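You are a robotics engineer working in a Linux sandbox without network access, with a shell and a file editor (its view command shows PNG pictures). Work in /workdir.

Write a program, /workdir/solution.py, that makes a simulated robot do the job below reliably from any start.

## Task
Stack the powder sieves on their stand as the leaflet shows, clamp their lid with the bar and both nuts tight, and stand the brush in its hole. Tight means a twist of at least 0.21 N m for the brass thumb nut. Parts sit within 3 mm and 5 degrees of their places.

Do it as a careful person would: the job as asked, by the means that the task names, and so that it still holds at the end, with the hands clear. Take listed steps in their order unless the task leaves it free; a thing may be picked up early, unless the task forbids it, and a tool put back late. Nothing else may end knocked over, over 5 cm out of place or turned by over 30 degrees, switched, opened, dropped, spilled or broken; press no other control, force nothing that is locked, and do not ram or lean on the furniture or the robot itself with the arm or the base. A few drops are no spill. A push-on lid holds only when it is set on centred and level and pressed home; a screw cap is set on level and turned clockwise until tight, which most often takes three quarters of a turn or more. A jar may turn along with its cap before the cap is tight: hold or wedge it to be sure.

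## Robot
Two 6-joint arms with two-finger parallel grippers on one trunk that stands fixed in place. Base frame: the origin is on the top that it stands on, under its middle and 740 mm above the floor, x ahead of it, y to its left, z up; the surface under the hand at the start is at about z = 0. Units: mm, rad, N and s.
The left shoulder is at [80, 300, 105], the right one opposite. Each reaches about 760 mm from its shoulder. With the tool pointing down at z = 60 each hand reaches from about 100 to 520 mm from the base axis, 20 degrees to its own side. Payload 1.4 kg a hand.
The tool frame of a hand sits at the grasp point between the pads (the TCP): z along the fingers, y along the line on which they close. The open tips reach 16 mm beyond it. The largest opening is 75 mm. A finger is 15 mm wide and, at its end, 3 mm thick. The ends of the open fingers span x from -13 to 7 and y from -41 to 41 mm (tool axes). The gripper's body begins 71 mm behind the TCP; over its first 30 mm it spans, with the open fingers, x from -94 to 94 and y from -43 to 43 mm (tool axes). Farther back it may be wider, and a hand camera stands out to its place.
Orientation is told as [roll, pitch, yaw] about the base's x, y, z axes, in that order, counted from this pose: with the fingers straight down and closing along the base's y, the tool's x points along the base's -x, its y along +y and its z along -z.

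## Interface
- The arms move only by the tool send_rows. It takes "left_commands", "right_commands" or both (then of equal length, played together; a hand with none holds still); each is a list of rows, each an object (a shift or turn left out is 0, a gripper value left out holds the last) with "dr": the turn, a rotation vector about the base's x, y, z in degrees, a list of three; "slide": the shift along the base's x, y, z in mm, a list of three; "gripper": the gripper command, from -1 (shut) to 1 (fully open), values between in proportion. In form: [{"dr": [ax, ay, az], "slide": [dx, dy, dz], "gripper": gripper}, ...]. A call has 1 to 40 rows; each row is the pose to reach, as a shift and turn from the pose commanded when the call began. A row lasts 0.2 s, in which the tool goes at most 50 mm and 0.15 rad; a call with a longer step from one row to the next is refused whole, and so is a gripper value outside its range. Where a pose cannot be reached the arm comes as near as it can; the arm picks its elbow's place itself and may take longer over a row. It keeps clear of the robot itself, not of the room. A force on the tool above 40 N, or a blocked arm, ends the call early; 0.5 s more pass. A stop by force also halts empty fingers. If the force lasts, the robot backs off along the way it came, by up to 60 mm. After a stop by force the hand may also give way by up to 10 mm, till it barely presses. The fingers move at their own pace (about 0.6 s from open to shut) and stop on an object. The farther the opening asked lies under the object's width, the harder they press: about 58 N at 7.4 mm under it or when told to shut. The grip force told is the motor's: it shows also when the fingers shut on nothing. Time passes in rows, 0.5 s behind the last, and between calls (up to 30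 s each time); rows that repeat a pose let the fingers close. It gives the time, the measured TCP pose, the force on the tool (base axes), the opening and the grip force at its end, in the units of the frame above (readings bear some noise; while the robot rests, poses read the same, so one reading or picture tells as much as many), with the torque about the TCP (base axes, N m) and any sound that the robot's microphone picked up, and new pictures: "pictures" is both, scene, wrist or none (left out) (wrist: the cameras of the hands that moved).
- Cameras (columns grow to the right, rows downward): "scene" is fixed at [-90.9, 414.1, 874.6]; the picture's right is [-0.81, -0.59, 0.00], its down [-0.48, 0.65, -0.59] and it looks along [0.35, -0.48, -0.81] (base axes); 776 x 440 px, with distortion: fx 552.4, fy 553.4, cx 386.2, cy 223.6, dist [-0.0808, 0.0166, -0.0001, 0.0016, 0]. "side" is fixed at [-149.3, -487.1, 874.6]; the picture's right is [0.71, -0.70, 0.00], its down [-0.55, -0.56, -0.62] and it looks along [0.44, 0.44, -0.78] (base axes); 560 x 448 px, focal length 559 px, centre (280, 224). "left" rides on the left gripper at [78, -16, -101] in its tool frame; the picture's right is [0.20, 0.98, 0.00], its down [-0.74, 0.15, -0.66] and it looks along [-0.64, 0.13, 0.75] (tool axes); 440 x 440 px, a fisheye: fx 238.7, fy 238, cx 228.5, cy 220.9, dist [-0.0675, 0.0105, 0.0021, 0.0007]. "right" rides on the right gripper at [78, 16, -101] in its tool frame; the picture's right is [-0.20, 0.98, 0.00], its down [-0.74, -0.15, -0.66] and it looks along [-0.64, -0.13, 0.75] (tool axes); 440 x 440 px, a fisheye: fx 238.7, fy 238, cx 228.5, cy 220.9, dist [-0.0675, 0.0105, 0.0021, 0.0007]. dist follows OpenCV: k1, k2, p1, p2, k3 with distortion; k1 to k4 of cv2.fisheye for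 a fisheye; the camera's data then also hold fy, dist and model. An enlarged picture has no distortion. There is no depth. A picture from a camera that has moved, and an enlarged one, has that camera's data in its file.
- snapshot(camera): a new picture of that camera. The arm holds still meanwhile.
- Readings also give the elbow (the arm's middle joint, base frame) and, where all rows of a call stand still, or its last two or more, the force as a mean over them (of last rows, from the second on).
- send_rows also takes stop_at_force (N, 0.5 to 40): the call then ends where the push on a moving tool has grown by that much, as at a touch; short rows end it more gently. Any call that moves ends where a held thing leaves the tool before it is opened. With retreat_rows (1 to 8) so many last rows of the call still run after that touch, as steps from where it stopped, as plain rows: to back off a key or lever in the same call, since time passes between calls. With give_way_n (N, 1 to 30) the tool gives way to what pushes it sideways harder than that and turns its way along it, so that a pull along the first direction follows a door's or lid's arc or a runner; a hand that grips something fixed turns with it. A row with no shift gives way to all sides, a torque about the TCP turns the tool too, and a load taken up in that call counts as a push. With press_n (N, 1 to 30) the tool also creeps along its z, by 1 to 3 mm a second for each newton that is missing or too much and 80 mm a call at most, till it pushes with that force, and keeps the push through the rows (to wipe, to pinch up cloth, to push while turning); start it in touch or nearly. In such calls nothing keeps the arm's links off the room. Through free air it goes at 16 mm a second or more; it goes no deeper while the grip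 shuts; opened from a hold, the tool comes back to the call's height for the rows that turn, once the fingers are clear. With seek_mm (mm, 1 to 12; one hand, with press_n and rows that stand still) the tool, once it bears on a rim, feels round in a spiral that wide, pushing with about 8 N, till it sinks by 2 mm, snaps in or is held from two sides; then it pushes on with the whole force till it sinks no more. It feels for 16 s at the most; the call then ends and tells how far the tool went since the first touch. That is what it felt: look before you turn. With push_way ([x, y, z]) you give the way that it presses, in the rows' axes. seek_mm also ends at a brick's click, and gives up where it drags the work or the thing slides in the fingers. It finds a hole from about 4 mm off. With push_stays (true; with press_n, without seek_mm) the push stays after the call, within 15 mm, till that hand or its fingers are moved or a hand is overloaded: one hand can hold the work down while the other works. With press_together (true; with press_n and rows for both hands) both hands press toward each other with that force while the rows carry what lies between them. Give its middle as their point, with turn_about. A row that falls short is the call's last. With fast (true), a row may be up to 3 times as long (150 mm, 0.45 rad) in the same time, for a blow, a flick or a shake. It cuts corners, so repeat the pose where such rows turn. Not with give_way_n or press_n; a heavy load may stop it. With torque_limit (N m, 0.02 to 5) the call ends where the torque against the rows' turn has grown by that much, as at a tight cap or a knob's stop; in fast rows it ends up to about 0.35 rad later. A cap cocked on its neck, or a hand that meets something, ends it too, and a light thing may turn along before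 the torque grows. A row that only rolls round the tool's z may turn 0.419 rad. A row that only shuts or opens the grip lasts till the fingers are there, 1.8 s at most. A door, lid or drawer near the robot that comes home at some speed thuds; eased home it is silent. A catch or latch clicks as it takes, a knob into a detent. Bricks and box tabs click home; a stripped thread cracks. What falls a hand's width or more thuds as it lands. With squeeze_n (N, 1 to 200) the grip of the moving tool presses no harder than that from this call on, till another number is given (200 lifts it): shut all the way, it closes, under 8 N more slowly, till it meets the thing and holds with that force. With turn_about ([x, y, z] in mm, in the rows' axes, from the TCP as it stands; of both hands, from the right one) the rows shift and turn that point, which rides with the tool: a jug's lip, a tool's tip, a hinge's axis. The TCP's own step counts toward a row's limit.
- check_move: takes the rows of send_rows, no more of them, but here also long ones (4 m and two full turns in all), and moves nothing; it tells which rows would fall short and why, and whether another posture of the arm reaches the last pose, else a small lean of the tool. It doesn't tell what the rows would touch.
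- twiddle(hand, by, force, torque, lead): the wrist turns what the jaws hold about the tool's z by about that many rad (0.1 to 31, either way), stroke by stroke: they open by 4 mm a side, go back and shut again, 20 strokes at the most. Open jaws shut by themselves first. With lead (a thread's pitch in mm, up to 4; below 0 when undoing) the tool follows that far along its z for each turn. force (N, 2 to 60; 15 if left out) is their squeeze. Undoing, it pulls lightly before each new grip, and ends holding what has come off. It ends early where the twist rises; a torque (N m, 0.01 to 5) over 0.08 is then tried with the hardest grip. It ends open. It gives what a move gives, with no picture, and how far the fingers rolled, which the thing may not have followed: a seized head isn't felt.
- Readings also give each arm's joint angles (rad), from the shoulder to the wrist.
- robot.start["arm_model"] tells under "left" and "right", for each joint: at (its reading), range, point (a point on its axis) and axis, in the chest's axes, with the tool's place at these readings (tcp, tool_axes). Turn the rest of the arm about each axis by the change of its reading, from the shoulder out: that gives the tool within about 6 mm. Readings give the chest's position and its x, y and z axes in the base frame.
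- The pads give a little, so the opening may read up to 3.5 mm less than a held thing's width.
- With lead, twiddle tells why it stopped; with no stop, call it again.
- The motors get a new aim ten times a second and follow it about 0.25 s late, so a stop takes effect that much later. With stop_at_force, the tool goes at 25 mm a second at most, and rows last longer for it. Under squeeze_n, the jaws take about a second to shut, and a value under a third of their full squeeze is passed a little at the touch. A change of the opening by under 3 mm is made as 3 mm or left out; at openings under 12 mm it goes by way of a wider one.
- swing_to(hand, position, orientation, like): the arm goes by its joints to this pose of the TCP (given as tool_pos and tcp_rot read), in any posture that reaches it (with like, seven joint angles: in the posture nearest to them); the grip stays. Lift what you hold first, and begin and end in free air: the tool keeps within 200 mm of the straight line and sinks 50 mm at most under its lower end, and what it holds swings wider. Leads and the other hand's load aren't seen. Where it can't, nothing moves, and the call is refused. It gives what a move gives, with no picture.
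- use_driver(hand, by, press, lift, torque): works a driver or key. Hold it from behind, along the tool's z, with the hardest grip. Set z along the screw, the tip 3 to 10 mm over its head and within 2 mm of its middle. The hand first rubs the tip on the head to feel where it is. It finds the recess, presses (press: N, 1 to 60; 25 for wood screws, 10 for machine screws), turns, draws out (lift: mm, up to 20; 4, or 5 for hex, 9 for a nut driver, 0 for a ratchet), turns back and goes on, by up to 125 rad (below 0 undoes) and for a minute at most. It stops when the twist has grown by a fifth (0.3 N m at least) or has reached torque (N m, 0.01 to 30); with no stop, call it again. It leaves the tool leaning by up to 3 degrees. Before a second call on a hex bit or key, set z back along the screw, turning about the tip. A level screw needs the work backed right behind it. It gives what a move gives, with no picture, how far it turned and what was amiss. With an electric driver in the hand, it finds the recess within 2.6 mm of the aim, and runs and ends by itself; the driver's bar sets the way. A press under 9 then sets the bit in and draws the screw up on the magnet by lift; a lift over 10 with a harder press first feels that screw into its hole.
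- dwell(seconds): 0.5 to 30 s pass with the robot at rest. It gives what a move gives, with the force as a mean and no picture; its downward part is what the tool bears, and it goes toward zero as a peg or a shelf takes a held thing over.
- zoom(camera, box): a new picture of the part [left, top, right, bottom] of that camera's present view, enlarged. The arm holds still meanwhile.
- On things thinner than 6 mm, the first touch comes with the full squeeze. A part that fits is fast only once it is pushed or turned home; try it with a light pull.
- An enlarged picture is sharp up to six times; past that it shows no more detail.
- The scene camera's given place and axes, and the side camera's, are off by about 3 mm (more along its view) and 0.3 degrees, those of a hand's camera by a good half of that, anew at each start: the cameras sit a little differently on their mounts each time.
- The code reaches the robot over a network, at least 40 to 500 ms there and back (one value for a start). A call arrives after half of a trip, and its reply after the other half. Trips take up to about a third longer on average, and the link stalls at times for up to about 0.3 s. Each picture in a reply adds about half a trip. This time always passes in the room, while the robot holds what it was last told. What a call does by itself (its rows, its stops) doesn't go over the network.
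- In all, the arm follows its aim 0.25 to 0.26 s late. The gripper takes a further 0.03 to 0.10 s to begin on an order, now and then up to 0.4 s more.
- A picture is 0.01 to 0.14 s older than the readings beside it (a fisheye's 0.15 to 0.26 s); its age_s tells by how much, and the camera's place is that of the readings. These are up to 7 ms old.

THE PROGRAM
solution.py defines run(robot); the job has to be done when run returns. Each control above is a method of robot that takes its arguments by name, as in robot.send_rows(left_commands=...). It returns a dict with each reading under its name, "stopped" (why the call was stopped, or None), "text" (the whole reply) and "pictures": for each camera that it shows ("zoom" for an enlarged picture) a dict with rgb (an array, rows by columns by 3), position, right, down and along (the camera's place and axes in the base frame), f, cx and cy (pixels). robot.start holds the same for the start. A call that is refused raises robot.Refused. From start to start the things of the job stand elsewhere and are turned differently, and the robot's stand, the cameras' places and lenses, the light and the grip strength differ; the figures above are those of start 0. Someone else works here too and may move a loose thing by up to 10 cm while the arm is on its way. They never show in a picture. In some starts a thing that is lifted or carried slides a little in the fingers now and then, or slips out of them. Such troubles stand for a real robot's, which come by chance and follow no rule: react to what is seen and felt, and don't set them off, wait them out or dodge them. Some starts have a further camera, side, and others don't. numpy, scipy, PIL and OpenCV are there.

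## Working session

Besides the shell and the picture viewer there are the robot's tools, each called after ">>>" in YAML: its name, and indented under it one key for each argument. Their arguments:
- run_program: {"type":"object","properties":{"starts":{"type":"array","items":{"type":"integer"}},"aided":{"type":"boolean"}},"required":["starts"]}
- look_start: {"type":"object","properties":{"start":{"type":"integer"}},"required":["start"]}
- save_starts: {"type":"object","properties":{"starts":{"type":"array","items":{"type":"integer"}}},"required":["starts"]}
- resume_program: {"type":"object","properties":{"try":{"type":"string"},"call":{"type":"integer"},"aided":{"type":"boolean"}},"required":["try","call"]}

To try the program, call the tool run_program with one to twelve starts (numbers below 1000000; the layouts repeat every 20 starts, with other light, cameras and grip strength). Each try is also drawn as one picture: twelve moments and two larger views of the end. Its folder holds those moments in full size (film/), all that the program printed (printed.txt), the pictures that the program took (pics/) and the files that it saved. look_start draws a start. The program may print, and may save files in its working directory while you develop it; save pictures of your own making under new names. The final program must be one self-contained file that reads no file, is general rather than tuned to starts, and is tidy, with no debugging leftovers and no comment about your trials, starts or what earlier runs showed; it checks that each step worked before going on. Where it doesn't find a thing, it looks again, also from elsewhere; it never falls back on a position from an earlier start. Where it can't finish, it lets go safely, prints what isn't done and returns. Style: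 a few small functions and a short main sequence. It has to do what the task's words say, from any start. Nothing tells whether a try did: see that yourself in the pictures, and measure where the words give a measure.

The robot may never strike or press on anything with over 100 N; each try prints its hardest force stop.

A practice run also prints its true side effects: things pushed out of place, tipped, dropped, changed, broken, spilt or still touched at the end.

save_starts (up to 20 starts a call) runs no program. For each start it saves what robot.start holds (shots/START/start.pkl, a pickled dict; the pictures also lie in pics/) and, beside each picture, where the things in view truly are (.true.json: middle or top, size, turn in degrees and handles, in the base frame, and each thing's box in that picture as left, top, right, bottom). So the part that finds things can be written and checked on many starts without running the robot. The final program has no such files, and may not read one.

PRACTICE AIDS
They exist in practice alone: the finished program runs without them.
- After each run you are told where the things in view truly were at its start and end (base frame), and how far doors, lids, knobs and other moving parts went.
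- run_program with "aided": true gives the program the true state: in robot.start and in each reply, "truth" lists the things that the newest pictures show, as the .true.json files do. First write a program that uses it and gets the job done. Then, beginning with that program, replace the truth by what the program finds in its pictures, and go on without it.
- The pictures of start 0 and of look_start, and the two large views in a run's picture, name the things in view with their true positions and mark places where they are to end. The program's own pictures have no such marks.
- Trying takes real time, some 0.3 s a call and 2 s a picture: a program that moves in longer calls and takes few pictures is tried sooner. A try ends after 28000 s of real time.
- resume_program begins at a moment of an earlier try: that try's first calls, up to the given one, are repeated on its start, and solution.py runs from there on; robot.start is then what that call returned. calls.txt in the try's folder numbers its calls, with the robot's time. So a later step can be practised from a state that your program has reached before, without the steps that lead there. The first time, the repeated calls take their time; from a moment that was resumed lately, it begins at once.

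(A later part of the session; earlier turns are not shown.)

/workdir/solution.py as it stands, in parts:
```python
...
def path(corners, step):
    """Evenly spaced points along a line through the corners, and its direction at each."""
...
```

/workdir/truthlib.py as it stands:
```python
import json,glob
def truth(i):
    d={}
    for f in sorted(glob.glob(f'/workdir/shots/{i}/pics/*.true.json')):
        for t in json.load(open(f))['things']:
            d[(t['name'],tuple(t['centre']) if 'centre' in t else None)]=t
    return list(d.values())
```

View /workdir/v/m.jpg

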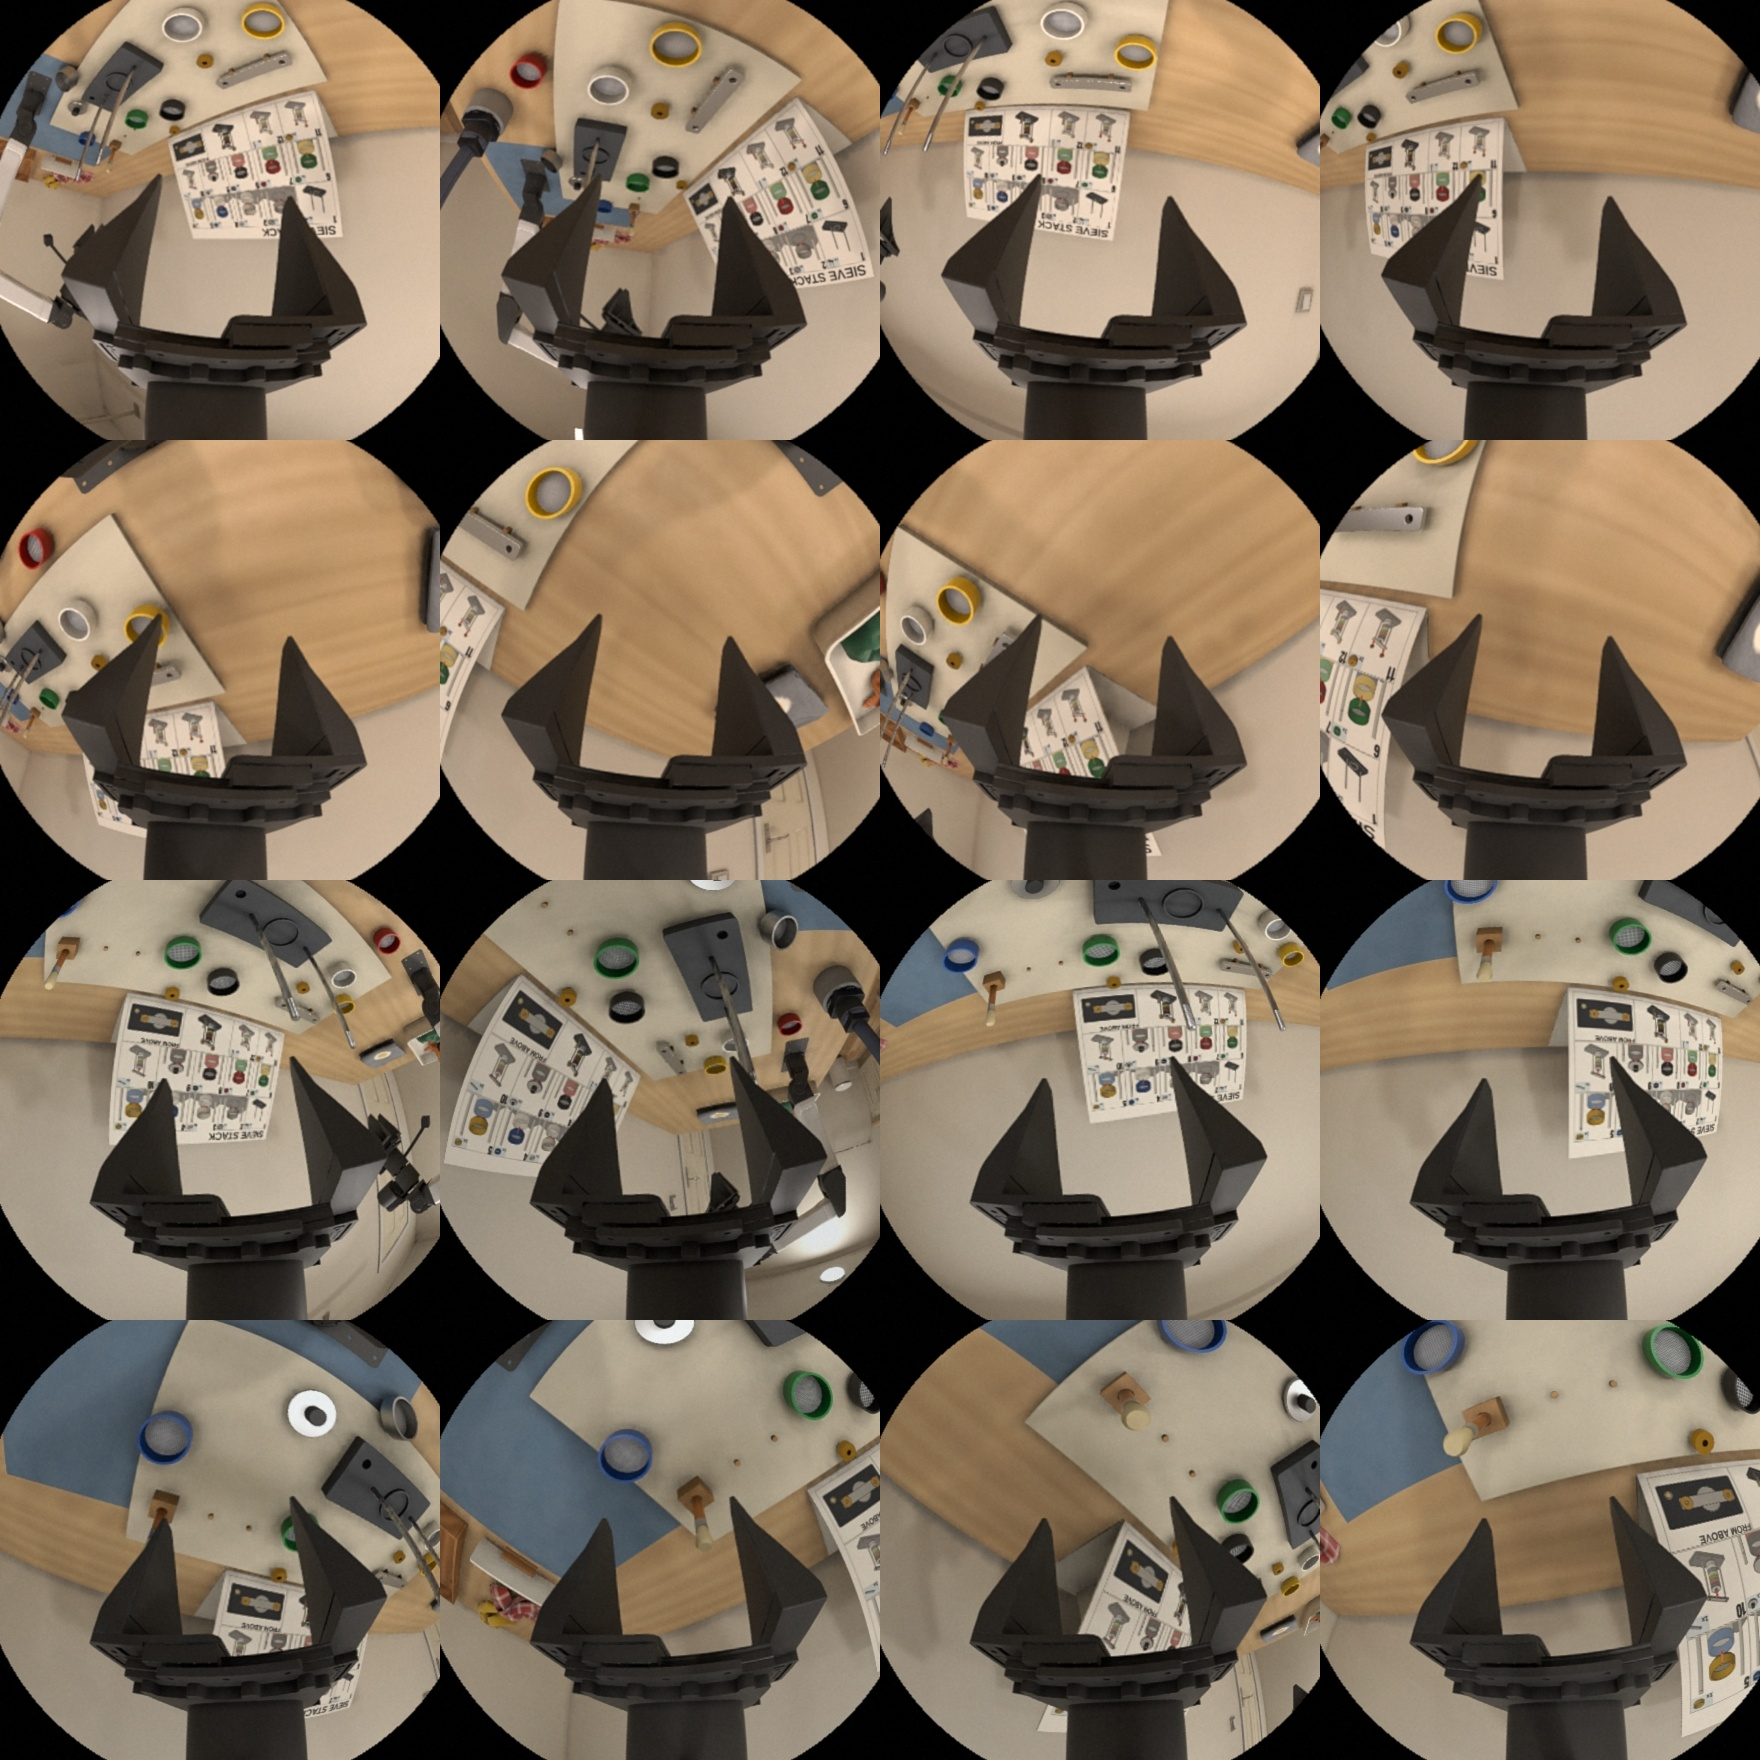

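View /workdir/v/lay.png

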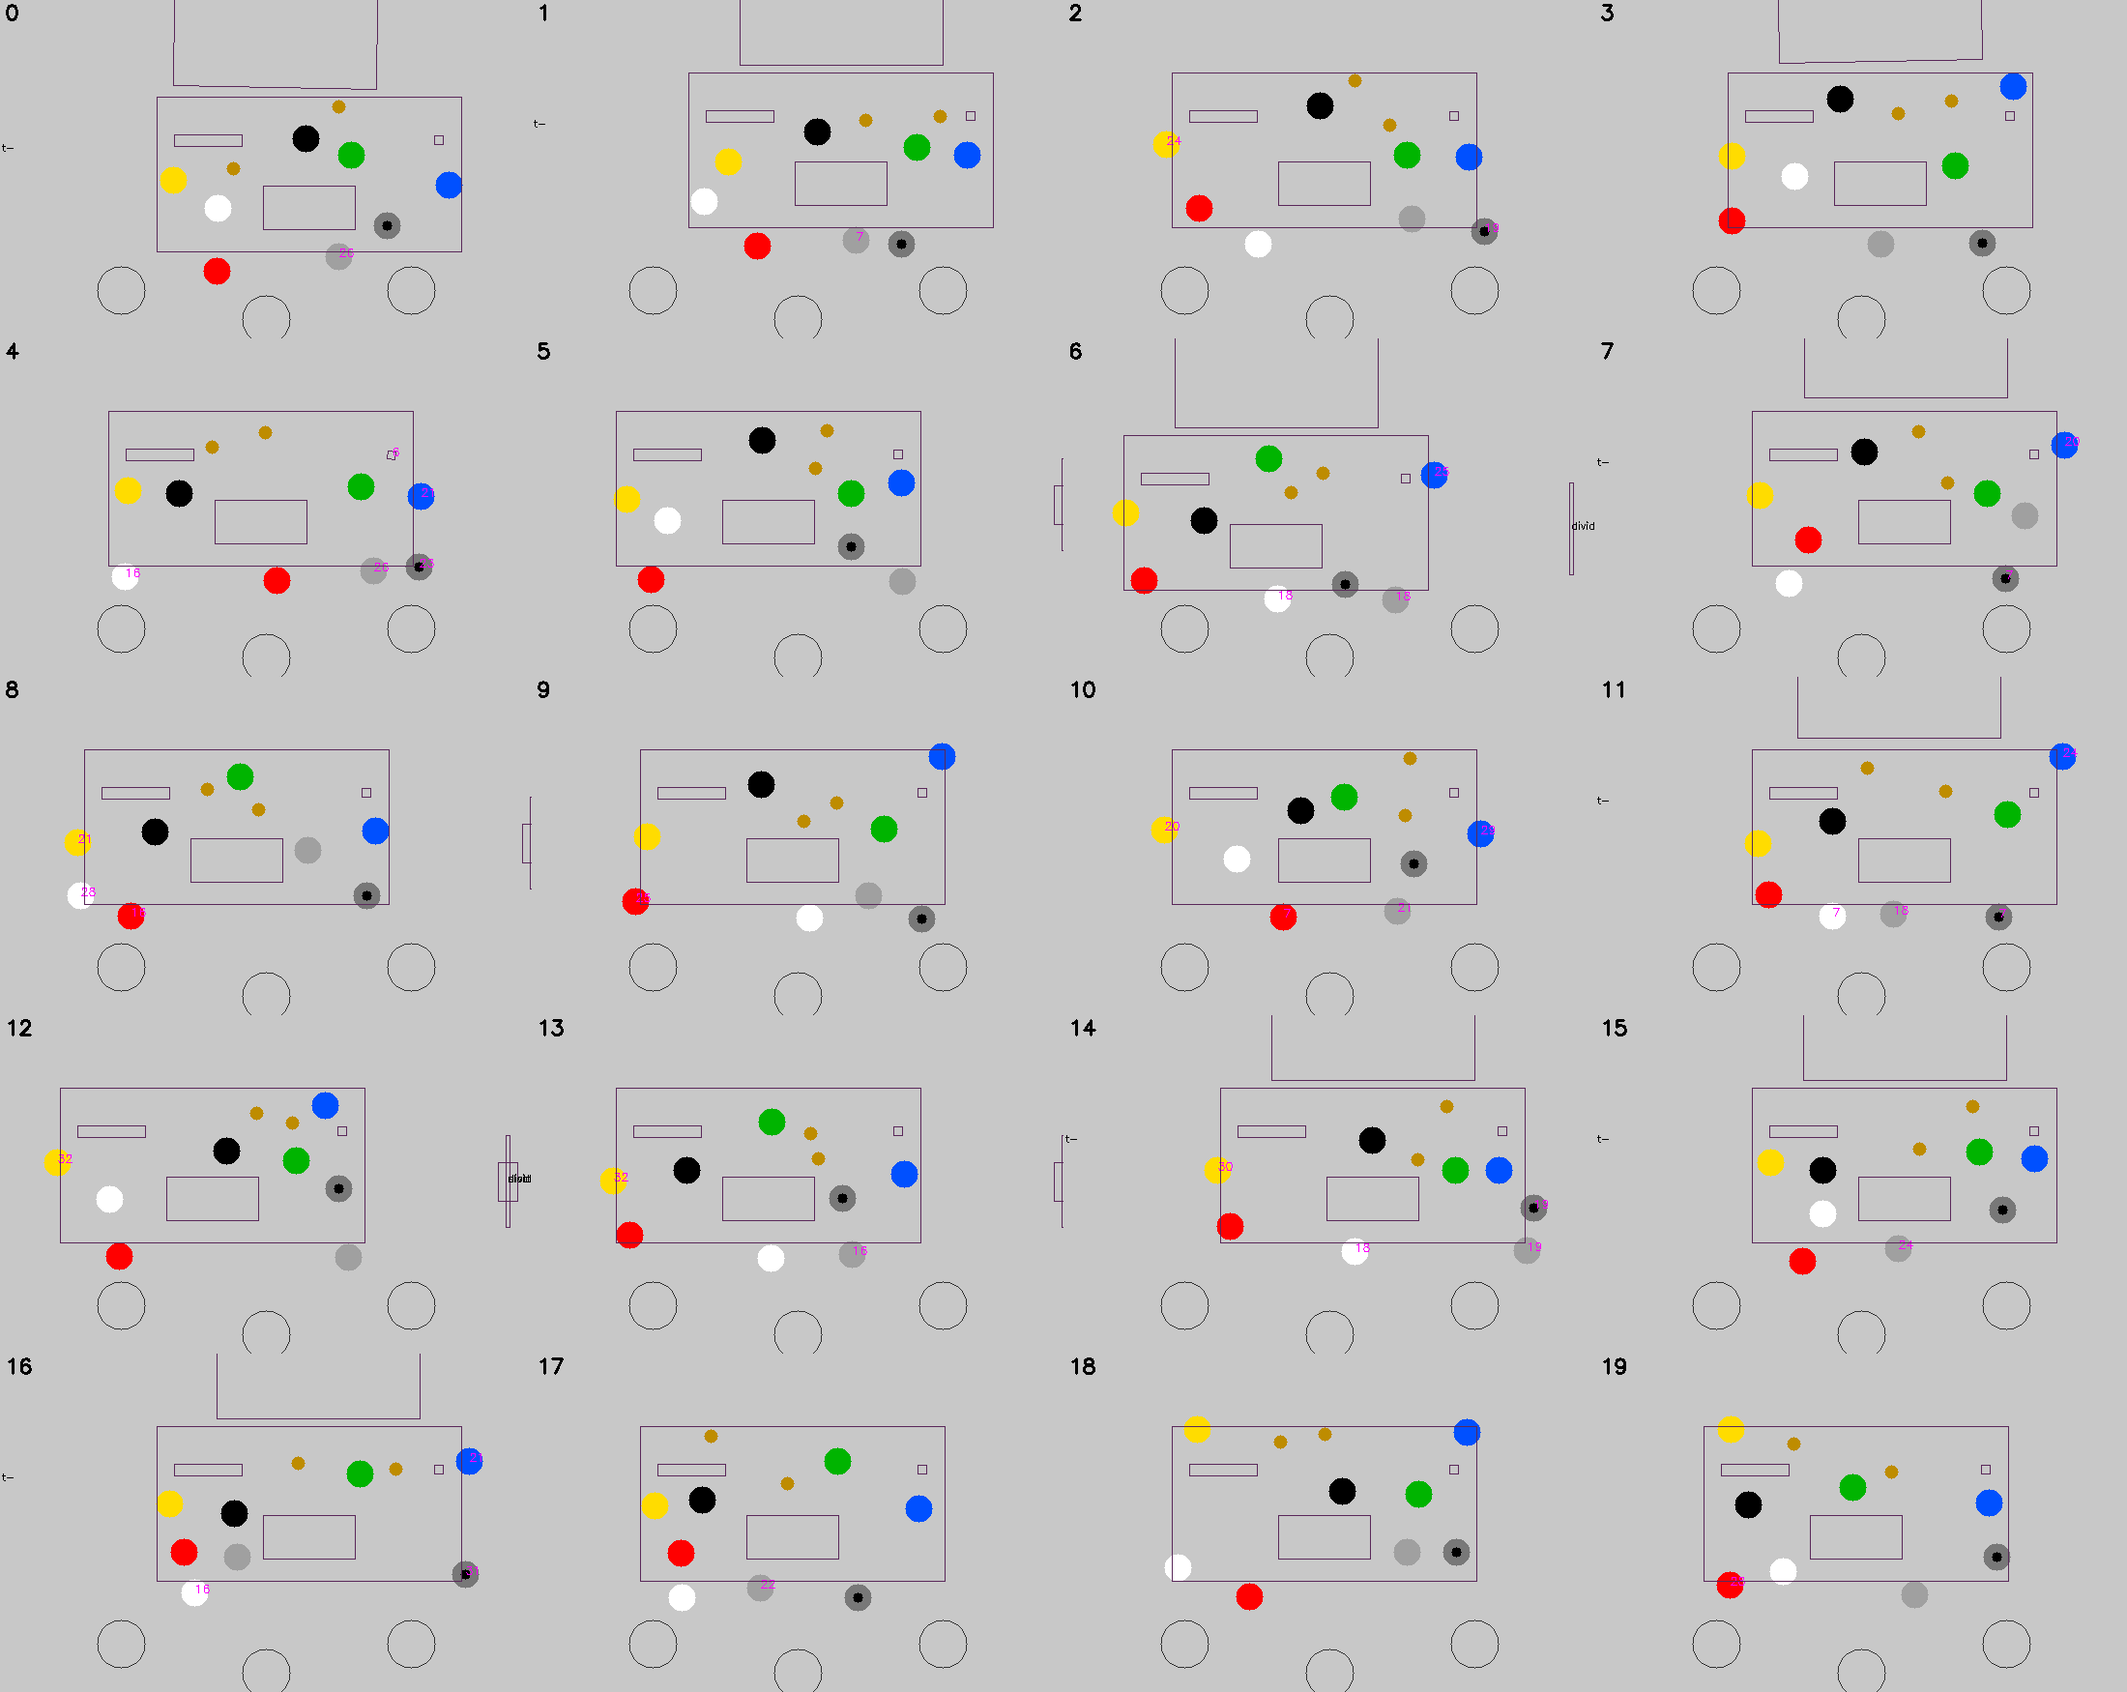

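```bash
cd /workdir && cat runs/007_start0/log.txt | cut -c1-200; cat runs/024_start2/log.txt | cut -c1-220; grep -n "def run" -A40 runs/024_start2/solution.py | tail -42; python3 - <<'EOF'
import sys; sys.path.insert(0,'/workdir')
from truthlib import truth
seen={}
for i in range(20):
    for t in truth(i):
        n=t['name']
        if 'centre' in t and not any(k in n for k in('sieve','nut','clamp bar','board')): print(i,n,t['centre'],t['size'],t['yaw'],t['foot_top_z'])
EOF
```

```text
left 0 None 0.67 0.70 [-47.48 -97.37  -3.5 ] [-0.12  3.71  1.66] off [ 0.39 -1.02  0.14 -2.02  0.51 -1.95] [-8.97 -3.12 -1.07]
unreach (280, 210, 230) -80 30 [ 0.2  -0.17  1.57  1.58  1.08 -1.1 ] -0.040326442383213035
left 1 None 0.59 0.56 [-1.85  0.16  0.52] [0.11 0.43 0.31] off [ 0.24 -0.77 -0.09 -2.16  0.39 -2.28] [-10.03  -3.02  -1.78]
left 2 None 0.00 0.00 [0. 0. 0.] [0. 0. 0.] off [ 0.24 -0.77 -0.09 -2.16  0.39 -2.28] [-10.03  -3.02  -1.78]
left 3 None 0.00 0.00 [0. 0. 0.] [0. 0. 0.] off [ 0.24 -0.77 -0.09 -2.16  0.39 -2.28] [-10.03  -3.02  -1.78]
left 4 None 0.74 0.73 [-3.83  0.88 -1.49] [ 0.41  0.35 -0.34] off [ 0.12 -0.63 -0.18 -2.34  0.22 -2.23] [-11.    -2.58  -2.24]
left 5 None 0.00 0.00 [0. 0. 0.] [0. 0. 0.] off [ 0.12 -0.63 -0.18 -2.34  0.22 -2.23] [-11.    -2.58  -2.24]
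left 6 None 0.63 0.67 [-0.63 -1.64  0.41] [ 0.14 -0.01 -0.04] off [-0.1  -0.19 -0.64 -2.27  0.13 -2.42] [-12.78  -2.59  -2.85]
unreach (420, 320, 130) 5 0 [-0.06  0.54  1.13  1.52  1.57  0.07] 0.011837797124712779
left 7 None 0.00 0.00 [0. 0. 0.] [0. 0. 0.] off [-0.1  -0.19 -0.64 -2.27  0.13 -2.42] [-12.78  -2.59  -2.85]
right 0 None 0.71 0.75 [-28.47 -92.93   8.7 ] [ 0.86 -2.64  1.51] off [-0.62  0.85  0.52  1.18  0.3   0.88] [-0.49  0.28  0.32]
unreach (280, 210, 230) -80 30 [ 0.22 -0.2   1.56  1.52  1.08 -1.15] 0.016272166433692448
right 1 None 0.65 0.69 [-1.61 -0.33  0.32] [-0.08  0.07  0.01] off [-0.83  1.09  0.31  1.17  0.19  0.69] [-1.21  0.45 -0.09]
right 2 None 0.00 0.00 [0. 0. 0.] [0. 0. 0.] off [-0.83  1.09  0.31  1.17  0.19  0.69] [-1.21  0.45 -0.09]
right 3 None 0.00 0.00 [0. 0. 0.] [0. 0. 0.] off [-0.83  1.09  0.31  1.17  0.19  0.69] [-1.21  0.45 -0.09]
right 4 None 0.77 0.78 [-8.24 -1.68 -1.68] [0.01 0.66 0.32] off [0.07 0.33 0.18 1.6  0.42 1.72] [ 4.74 -1.27 -2.03]
right 5 None 0.00 0.00 [0. 0. 0.] [0. 0. 0.] off [0.07 0.33 0.18 1.6  0.42 1.72] [ 4.74 -1.27 -2.03]
right 6 None 0.00 0.00 [0. 0. 0.] [0. 0. 0.] off [0.07 0.33 0.18 1.6  0.42 1.72] [ 4.74 -1.27 -2.03]
right 7 None 0.00 0.00 [0. 0. 0.] [0. 0. 0.] off [0.07 0.33 0.18 1.6  0.42 1.72] [ 4.74 -1.27 -2.03]
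   see 0 left nut [ 0.11  0.02 -0.06  0.01 -0.09 -0.29] 0.79
   see 1 left stand [ 2.19  0.44  0.69 -0.08 -0.02  0.23] 0.73
   see 2 right stand [-0.01 -0.17 -0.45  0.02 -0.01  0.02] 0.79
   see 3 right nut [ 0.71 -1.15  1.55 -0.07  0.33 -0.44] 0.66
  fused [ -1.08  54.59 226.92   0.15  -0.1  -15.5 ] 
hover [  0.2   55.47 224.03] [ 1.  -1.9  1.3] [0.03, 0.07, -0.03] 24.8 [('nut', -1.0, 55.0, 225.0, 0, 150.0), ('stand', 0.0, -15.0, 11.5, 0, -90.0)]
down13 [ -0.11  55.42 221.23] [ 1.8 -4.3  3.2] [0.08, 0.0, -0.04] 24.8 [('nut', -1.0, 55.0, 222.0, 0, 150.0), ('stand', 0.0, -15.0, 11.5, 0, -90.0)]
down11 [ -0.75  55.1  218.97] [ 1.1 -1.7  3.8] [0.06, 0.04, -0.01] 24.8 [('nut', 0.0, 55.0, 220.0, 0, 150.0), ('stand', 0.0, -15.0, 11.5, 0, -90.0)]
down9 [ -0.81  55.24 216.79] [ 2.6 -3.1  3.1] [0.06, 0.05, -0.02] 24.8 [('nut', -1.0, 55.0, 218.0, 0, 150.0), ('stand', 0.0, -15.0, 11.5, 0, -90.0)]
down7 [  0.39  55.57 215.36] [ 0.9 -1.9 -0.4] [0.02, 0.02, 0.02] 24.8 [('nut', 0.0, 55.0, 216.0, 0, 150.0), ('stand', 0.0, -15.0, 11.5, 0, -90.0)]
down5 [ -0.8   54.75 214.25] [ 2.8 -2.9  4.2] [0.07, 0.25, -0.01] 24.8 [('nut', 0.0, 55.0, 215.0, 0, 150.0), ('stand', 0.0, -15.0, 11.5, 0, -90.0)]
SAVED down 693.9
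turn-30 [  0.52  55.5  213.71] [ 1.1 -2.   6.2] [0.12, 0.27, 0.07] 24.8 [('nut', 0.0, 55.0, 215.0, 0, 135.0), ('stand', 0.0, -15.0, 11.5, 0, -90.0)]
turn-45 [  0.14  55.43 213.92] [ 1.5 -1.6  1.9] [-0.3, 0.04, 0.06] 24.8 [('nut', 0.0, 55.0, 215.0, 0, 120.0), ('stand', 0.0, -15.0, 11.5, 0, -90.0)]
turn-60 [ -0.18  54.72 213.57] [ 1.5 -1.2  3. ] [0.04, 0.38, 0.1] 24.8 [('nut', 0.0, 55.0, 215.0, 0, 106.0), ('stand', 0.0, -15.0, 11.5, 0, -90.0)]
turn-75 [  0.14  54.9  213.5 ] [-3.4  0.5 -9.1] [-0.16, 0.07, 0.08] 24.8 [('nut', 0.0, 55.0, 215.0, 0, 90.0), ('stand', 0.0, -15.0, 11.5, 0, -90.0)]
turn-88 [ -0.46  54.64 213.34] [-0.6 -0.9 -1.8] [0.18, 0.54, 0.07] 24.8 [('nut', -1.0, 55.0, 215.0, 0, 78.0), ('stand', 0.0, -15.0, 12.5, 0, -90.0)]
open [  2.22  54.94 214.53] [-2.5  1.1 -3.6] [0.0, -0.02, 0.06] 39.8 [('nut', 0.0, 55.0, 215.0, 0, 78.0), ('stand', 0.0, -15.0, 11.5, 0, -90.0)]
SAVED open 705.2
772:def run(robot):
773-    room=restore(robot,'023_start2/state_hover.pkl')
774-    base=pose((0,55,208)); a=room.arms[0]; goal=base@turn(Z,-15)
775-    a.settle(a.carrying(goal@lift(19)),.6,6); cross_check(room,a,[(0,0,0)]); a.settle(a.carrying(goal@lift(16)),.6,6); rep(a,'hover'); peek(room,a,goal,'hover')
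776-    for h in(13,11,9,7,5):
777-        r=a.glide(a.carrying(goal@lift(h)),1); rep(a,'down%d'%h); peek(room,a,goal,'down')
778-        if (a.tool()@a.held)[2,3]>208+h+2: break
779-    save(room,'down')
780-    for y in(-30,-45,-60,-75,-88):
781-        a.glide(a.carrying(base@lift(h)@turn(Z,y)),5); rep(a,'turn%d'%y); peek(room,a,goal,'turn')
782-    a.grip(40); rep(a,'open'); peek(room,a,goal,'open'); save(room,'open')
0 leaflet [575.0, -21.0, 133.0] [420.0, 193.0, 265.0] -91.0 [0.0, 265.0]
0 folded grey t-shirt [347.0, 683.0, 31.0] [189.0, 229.0, 21.0] 1.0 [21.0, 42.0]
1 leaflet [622.0, -90.0, 133.0] [420.0, 193.0, 265.0] -90.0 [0.0, 265.0]
1 folded grey t-shirt [397.0, 683.0, 31.0] [189.0, 229.0, 21.0] 1.0 [21.0, 42.0]
2 divider [315.0, -600.0, 34.0] [189.0, 8.0, 58.0] 0.0 [5.0, 63.0]
2 slotted block [315.0, -600.0, 10.0] [80.0, 40.0, 20.0] 0.0 [0.0, 20.0]
3 leaflet [629.0, -40.0, 133.0] [420.0, 193.0, 265.0] -89.0 [0.0, 265.0]
3 divider [315.0, -650.0, 34.0] [189.0, 8.0, 58.0] 0.0 [5.0, 63.0]
4 divider [315.0, -600.0, 34.0] [189.0, 8.0, 58.0] 0.0 [5.0, 63.0]
4 slotted block [315.0, -600.0, 10.0] [80.0, 40.0, 20.0] 0.0 [0.0, 20.0]
5 divider [315.0, -550.0, 34.0] [189.0, 8.0, 58.0] 0.0 [5.0, 63.0]
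5 slotted block [315.0, -550.0, 10.0] [80.0, 40.0, 20.0] 0.0 [0.0, 20.0]
6 leaflet [572.0, 110.0, 133.0] [420.0, 193.0, 265.0] -90.0 [0.0, 265.0]
6 divider [265.0, -500.0, 34.0] [189.0, 8.0, 58.0] 0.0 [5.0, 63.0]
7 leaflet [634.0, -93.0, 133.0] [420.0, 193.0, 265.0] -90.0 [0.0, 265.0]
7 folded grey t-shirt [397.0, 683.0, 31.0] [189.0, 229.0, 21.0] 1.0 [21.0, 42.0]
8 divider [315.0, -550.0, 34.0] [189.0, 8.0, 58.0] 0.0 [5.0, 63.0]
8 slotted block [315.0, -550.0, 10.0] [80.0, 40.0, 20.0] 0.0 [0.0, 20.0]
9 divider [315.0, -600.0, 34.0] [189.0, 8.0, 58.0] 0.0 [5.0, 63.0]
9 slotted block [315.0, -600.0, 10.0] [80.0, 40.0, 20.0] 0.0 [0.0, 20.0]
10 divider [315.0, -600.0, 34.0] [189.0, 8.0, 58.0] 0.0 [5.0, 63.0]
10 slotted block [315.0, -600.0, 10.0] [80.0, 40.0, 20.0] 0.0 [0.0, 20.0]
11 leaflet [630.0, -78.0, 133.0] [420.0, 193.0, 265.0] -90.0 [0.0, 265.0]
11 folded grey t-shirt [397.0, 683.0, 31.0] [189.0, 229.0, 21.0] 1.0 [21.0, 42.0]
12 divider [315.0, -500.0, 34.0] [189.0, 8.0, 58.0] 0.0 [5.0, 63.0]
12 slotted block [315.0, -500.0, 10.0] [80.0, 40.0, 20.0] 0.0 [0.0, 20.0]
13 divider [315.0, -550.0, 34.0] [189.0, 8.0, 58.0] 0.0 [5.0, 63.0]
13 slotted block [315.0, -550.0, 10.0] [80.0, 40.0, 20.0] 0.0 [0.0, 20.0]
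14 leaflet [622.0, -90.0, 133.0] [420.0, 193.0, 265.0] -90.0 [0.0, 265.0]
14 folded grey t-shirt [397.0, 683.0, 31.0] [189.0, 229.0, 21.0] 1.0 [21.0, 42.0]
15 leaflet [622.0, -90.0, 133.0] [420.0, 193.0, 265.0] -90.0 [0.0, 265.0]
15 folded grey t-shirt [397.0, 683.0, 31.0] [189.0, 229.0, 21.0] 1.0 [21.0, 42.0]
16 leaflet [622.0, -108.0, 133.0] [420.0, 193.0, 265.0] -90.0 [0.0, 265.0]
16 folded grey t-shirt [397.0, 683.0, 31.0] [189.0, 229.0, 21.0] 1.0 [21.0, 42.0]
17 divider [315.0, -600.0, 34.0] [189.0, 8.0, 58.0] 0.0 [5.0, 63.0]
17 slotted block [315.0, -600.0, 10.0] [80.0, 40.0, 20.0] 0.0 [0.0, 20.0]
18 divider [315.0, -600.0, 34.0] [189.0, 8.0, 58.0] 0.0 [5.0, 63.0]
18 slotted block [315.0, -600.0, 10.0] [80.0, 40.0, 20.0] 0.0 [0.0, 20.0]
19 divider [315.0, -600.0, 34.0] [189.0, 8.0, 58.0] 0.0 [5.0, 63.0]
19 slotted block [315.0, -600.0, 10.0] [80.0, 40.0, 20.0] 0.0 [0.0, 20.0]
```

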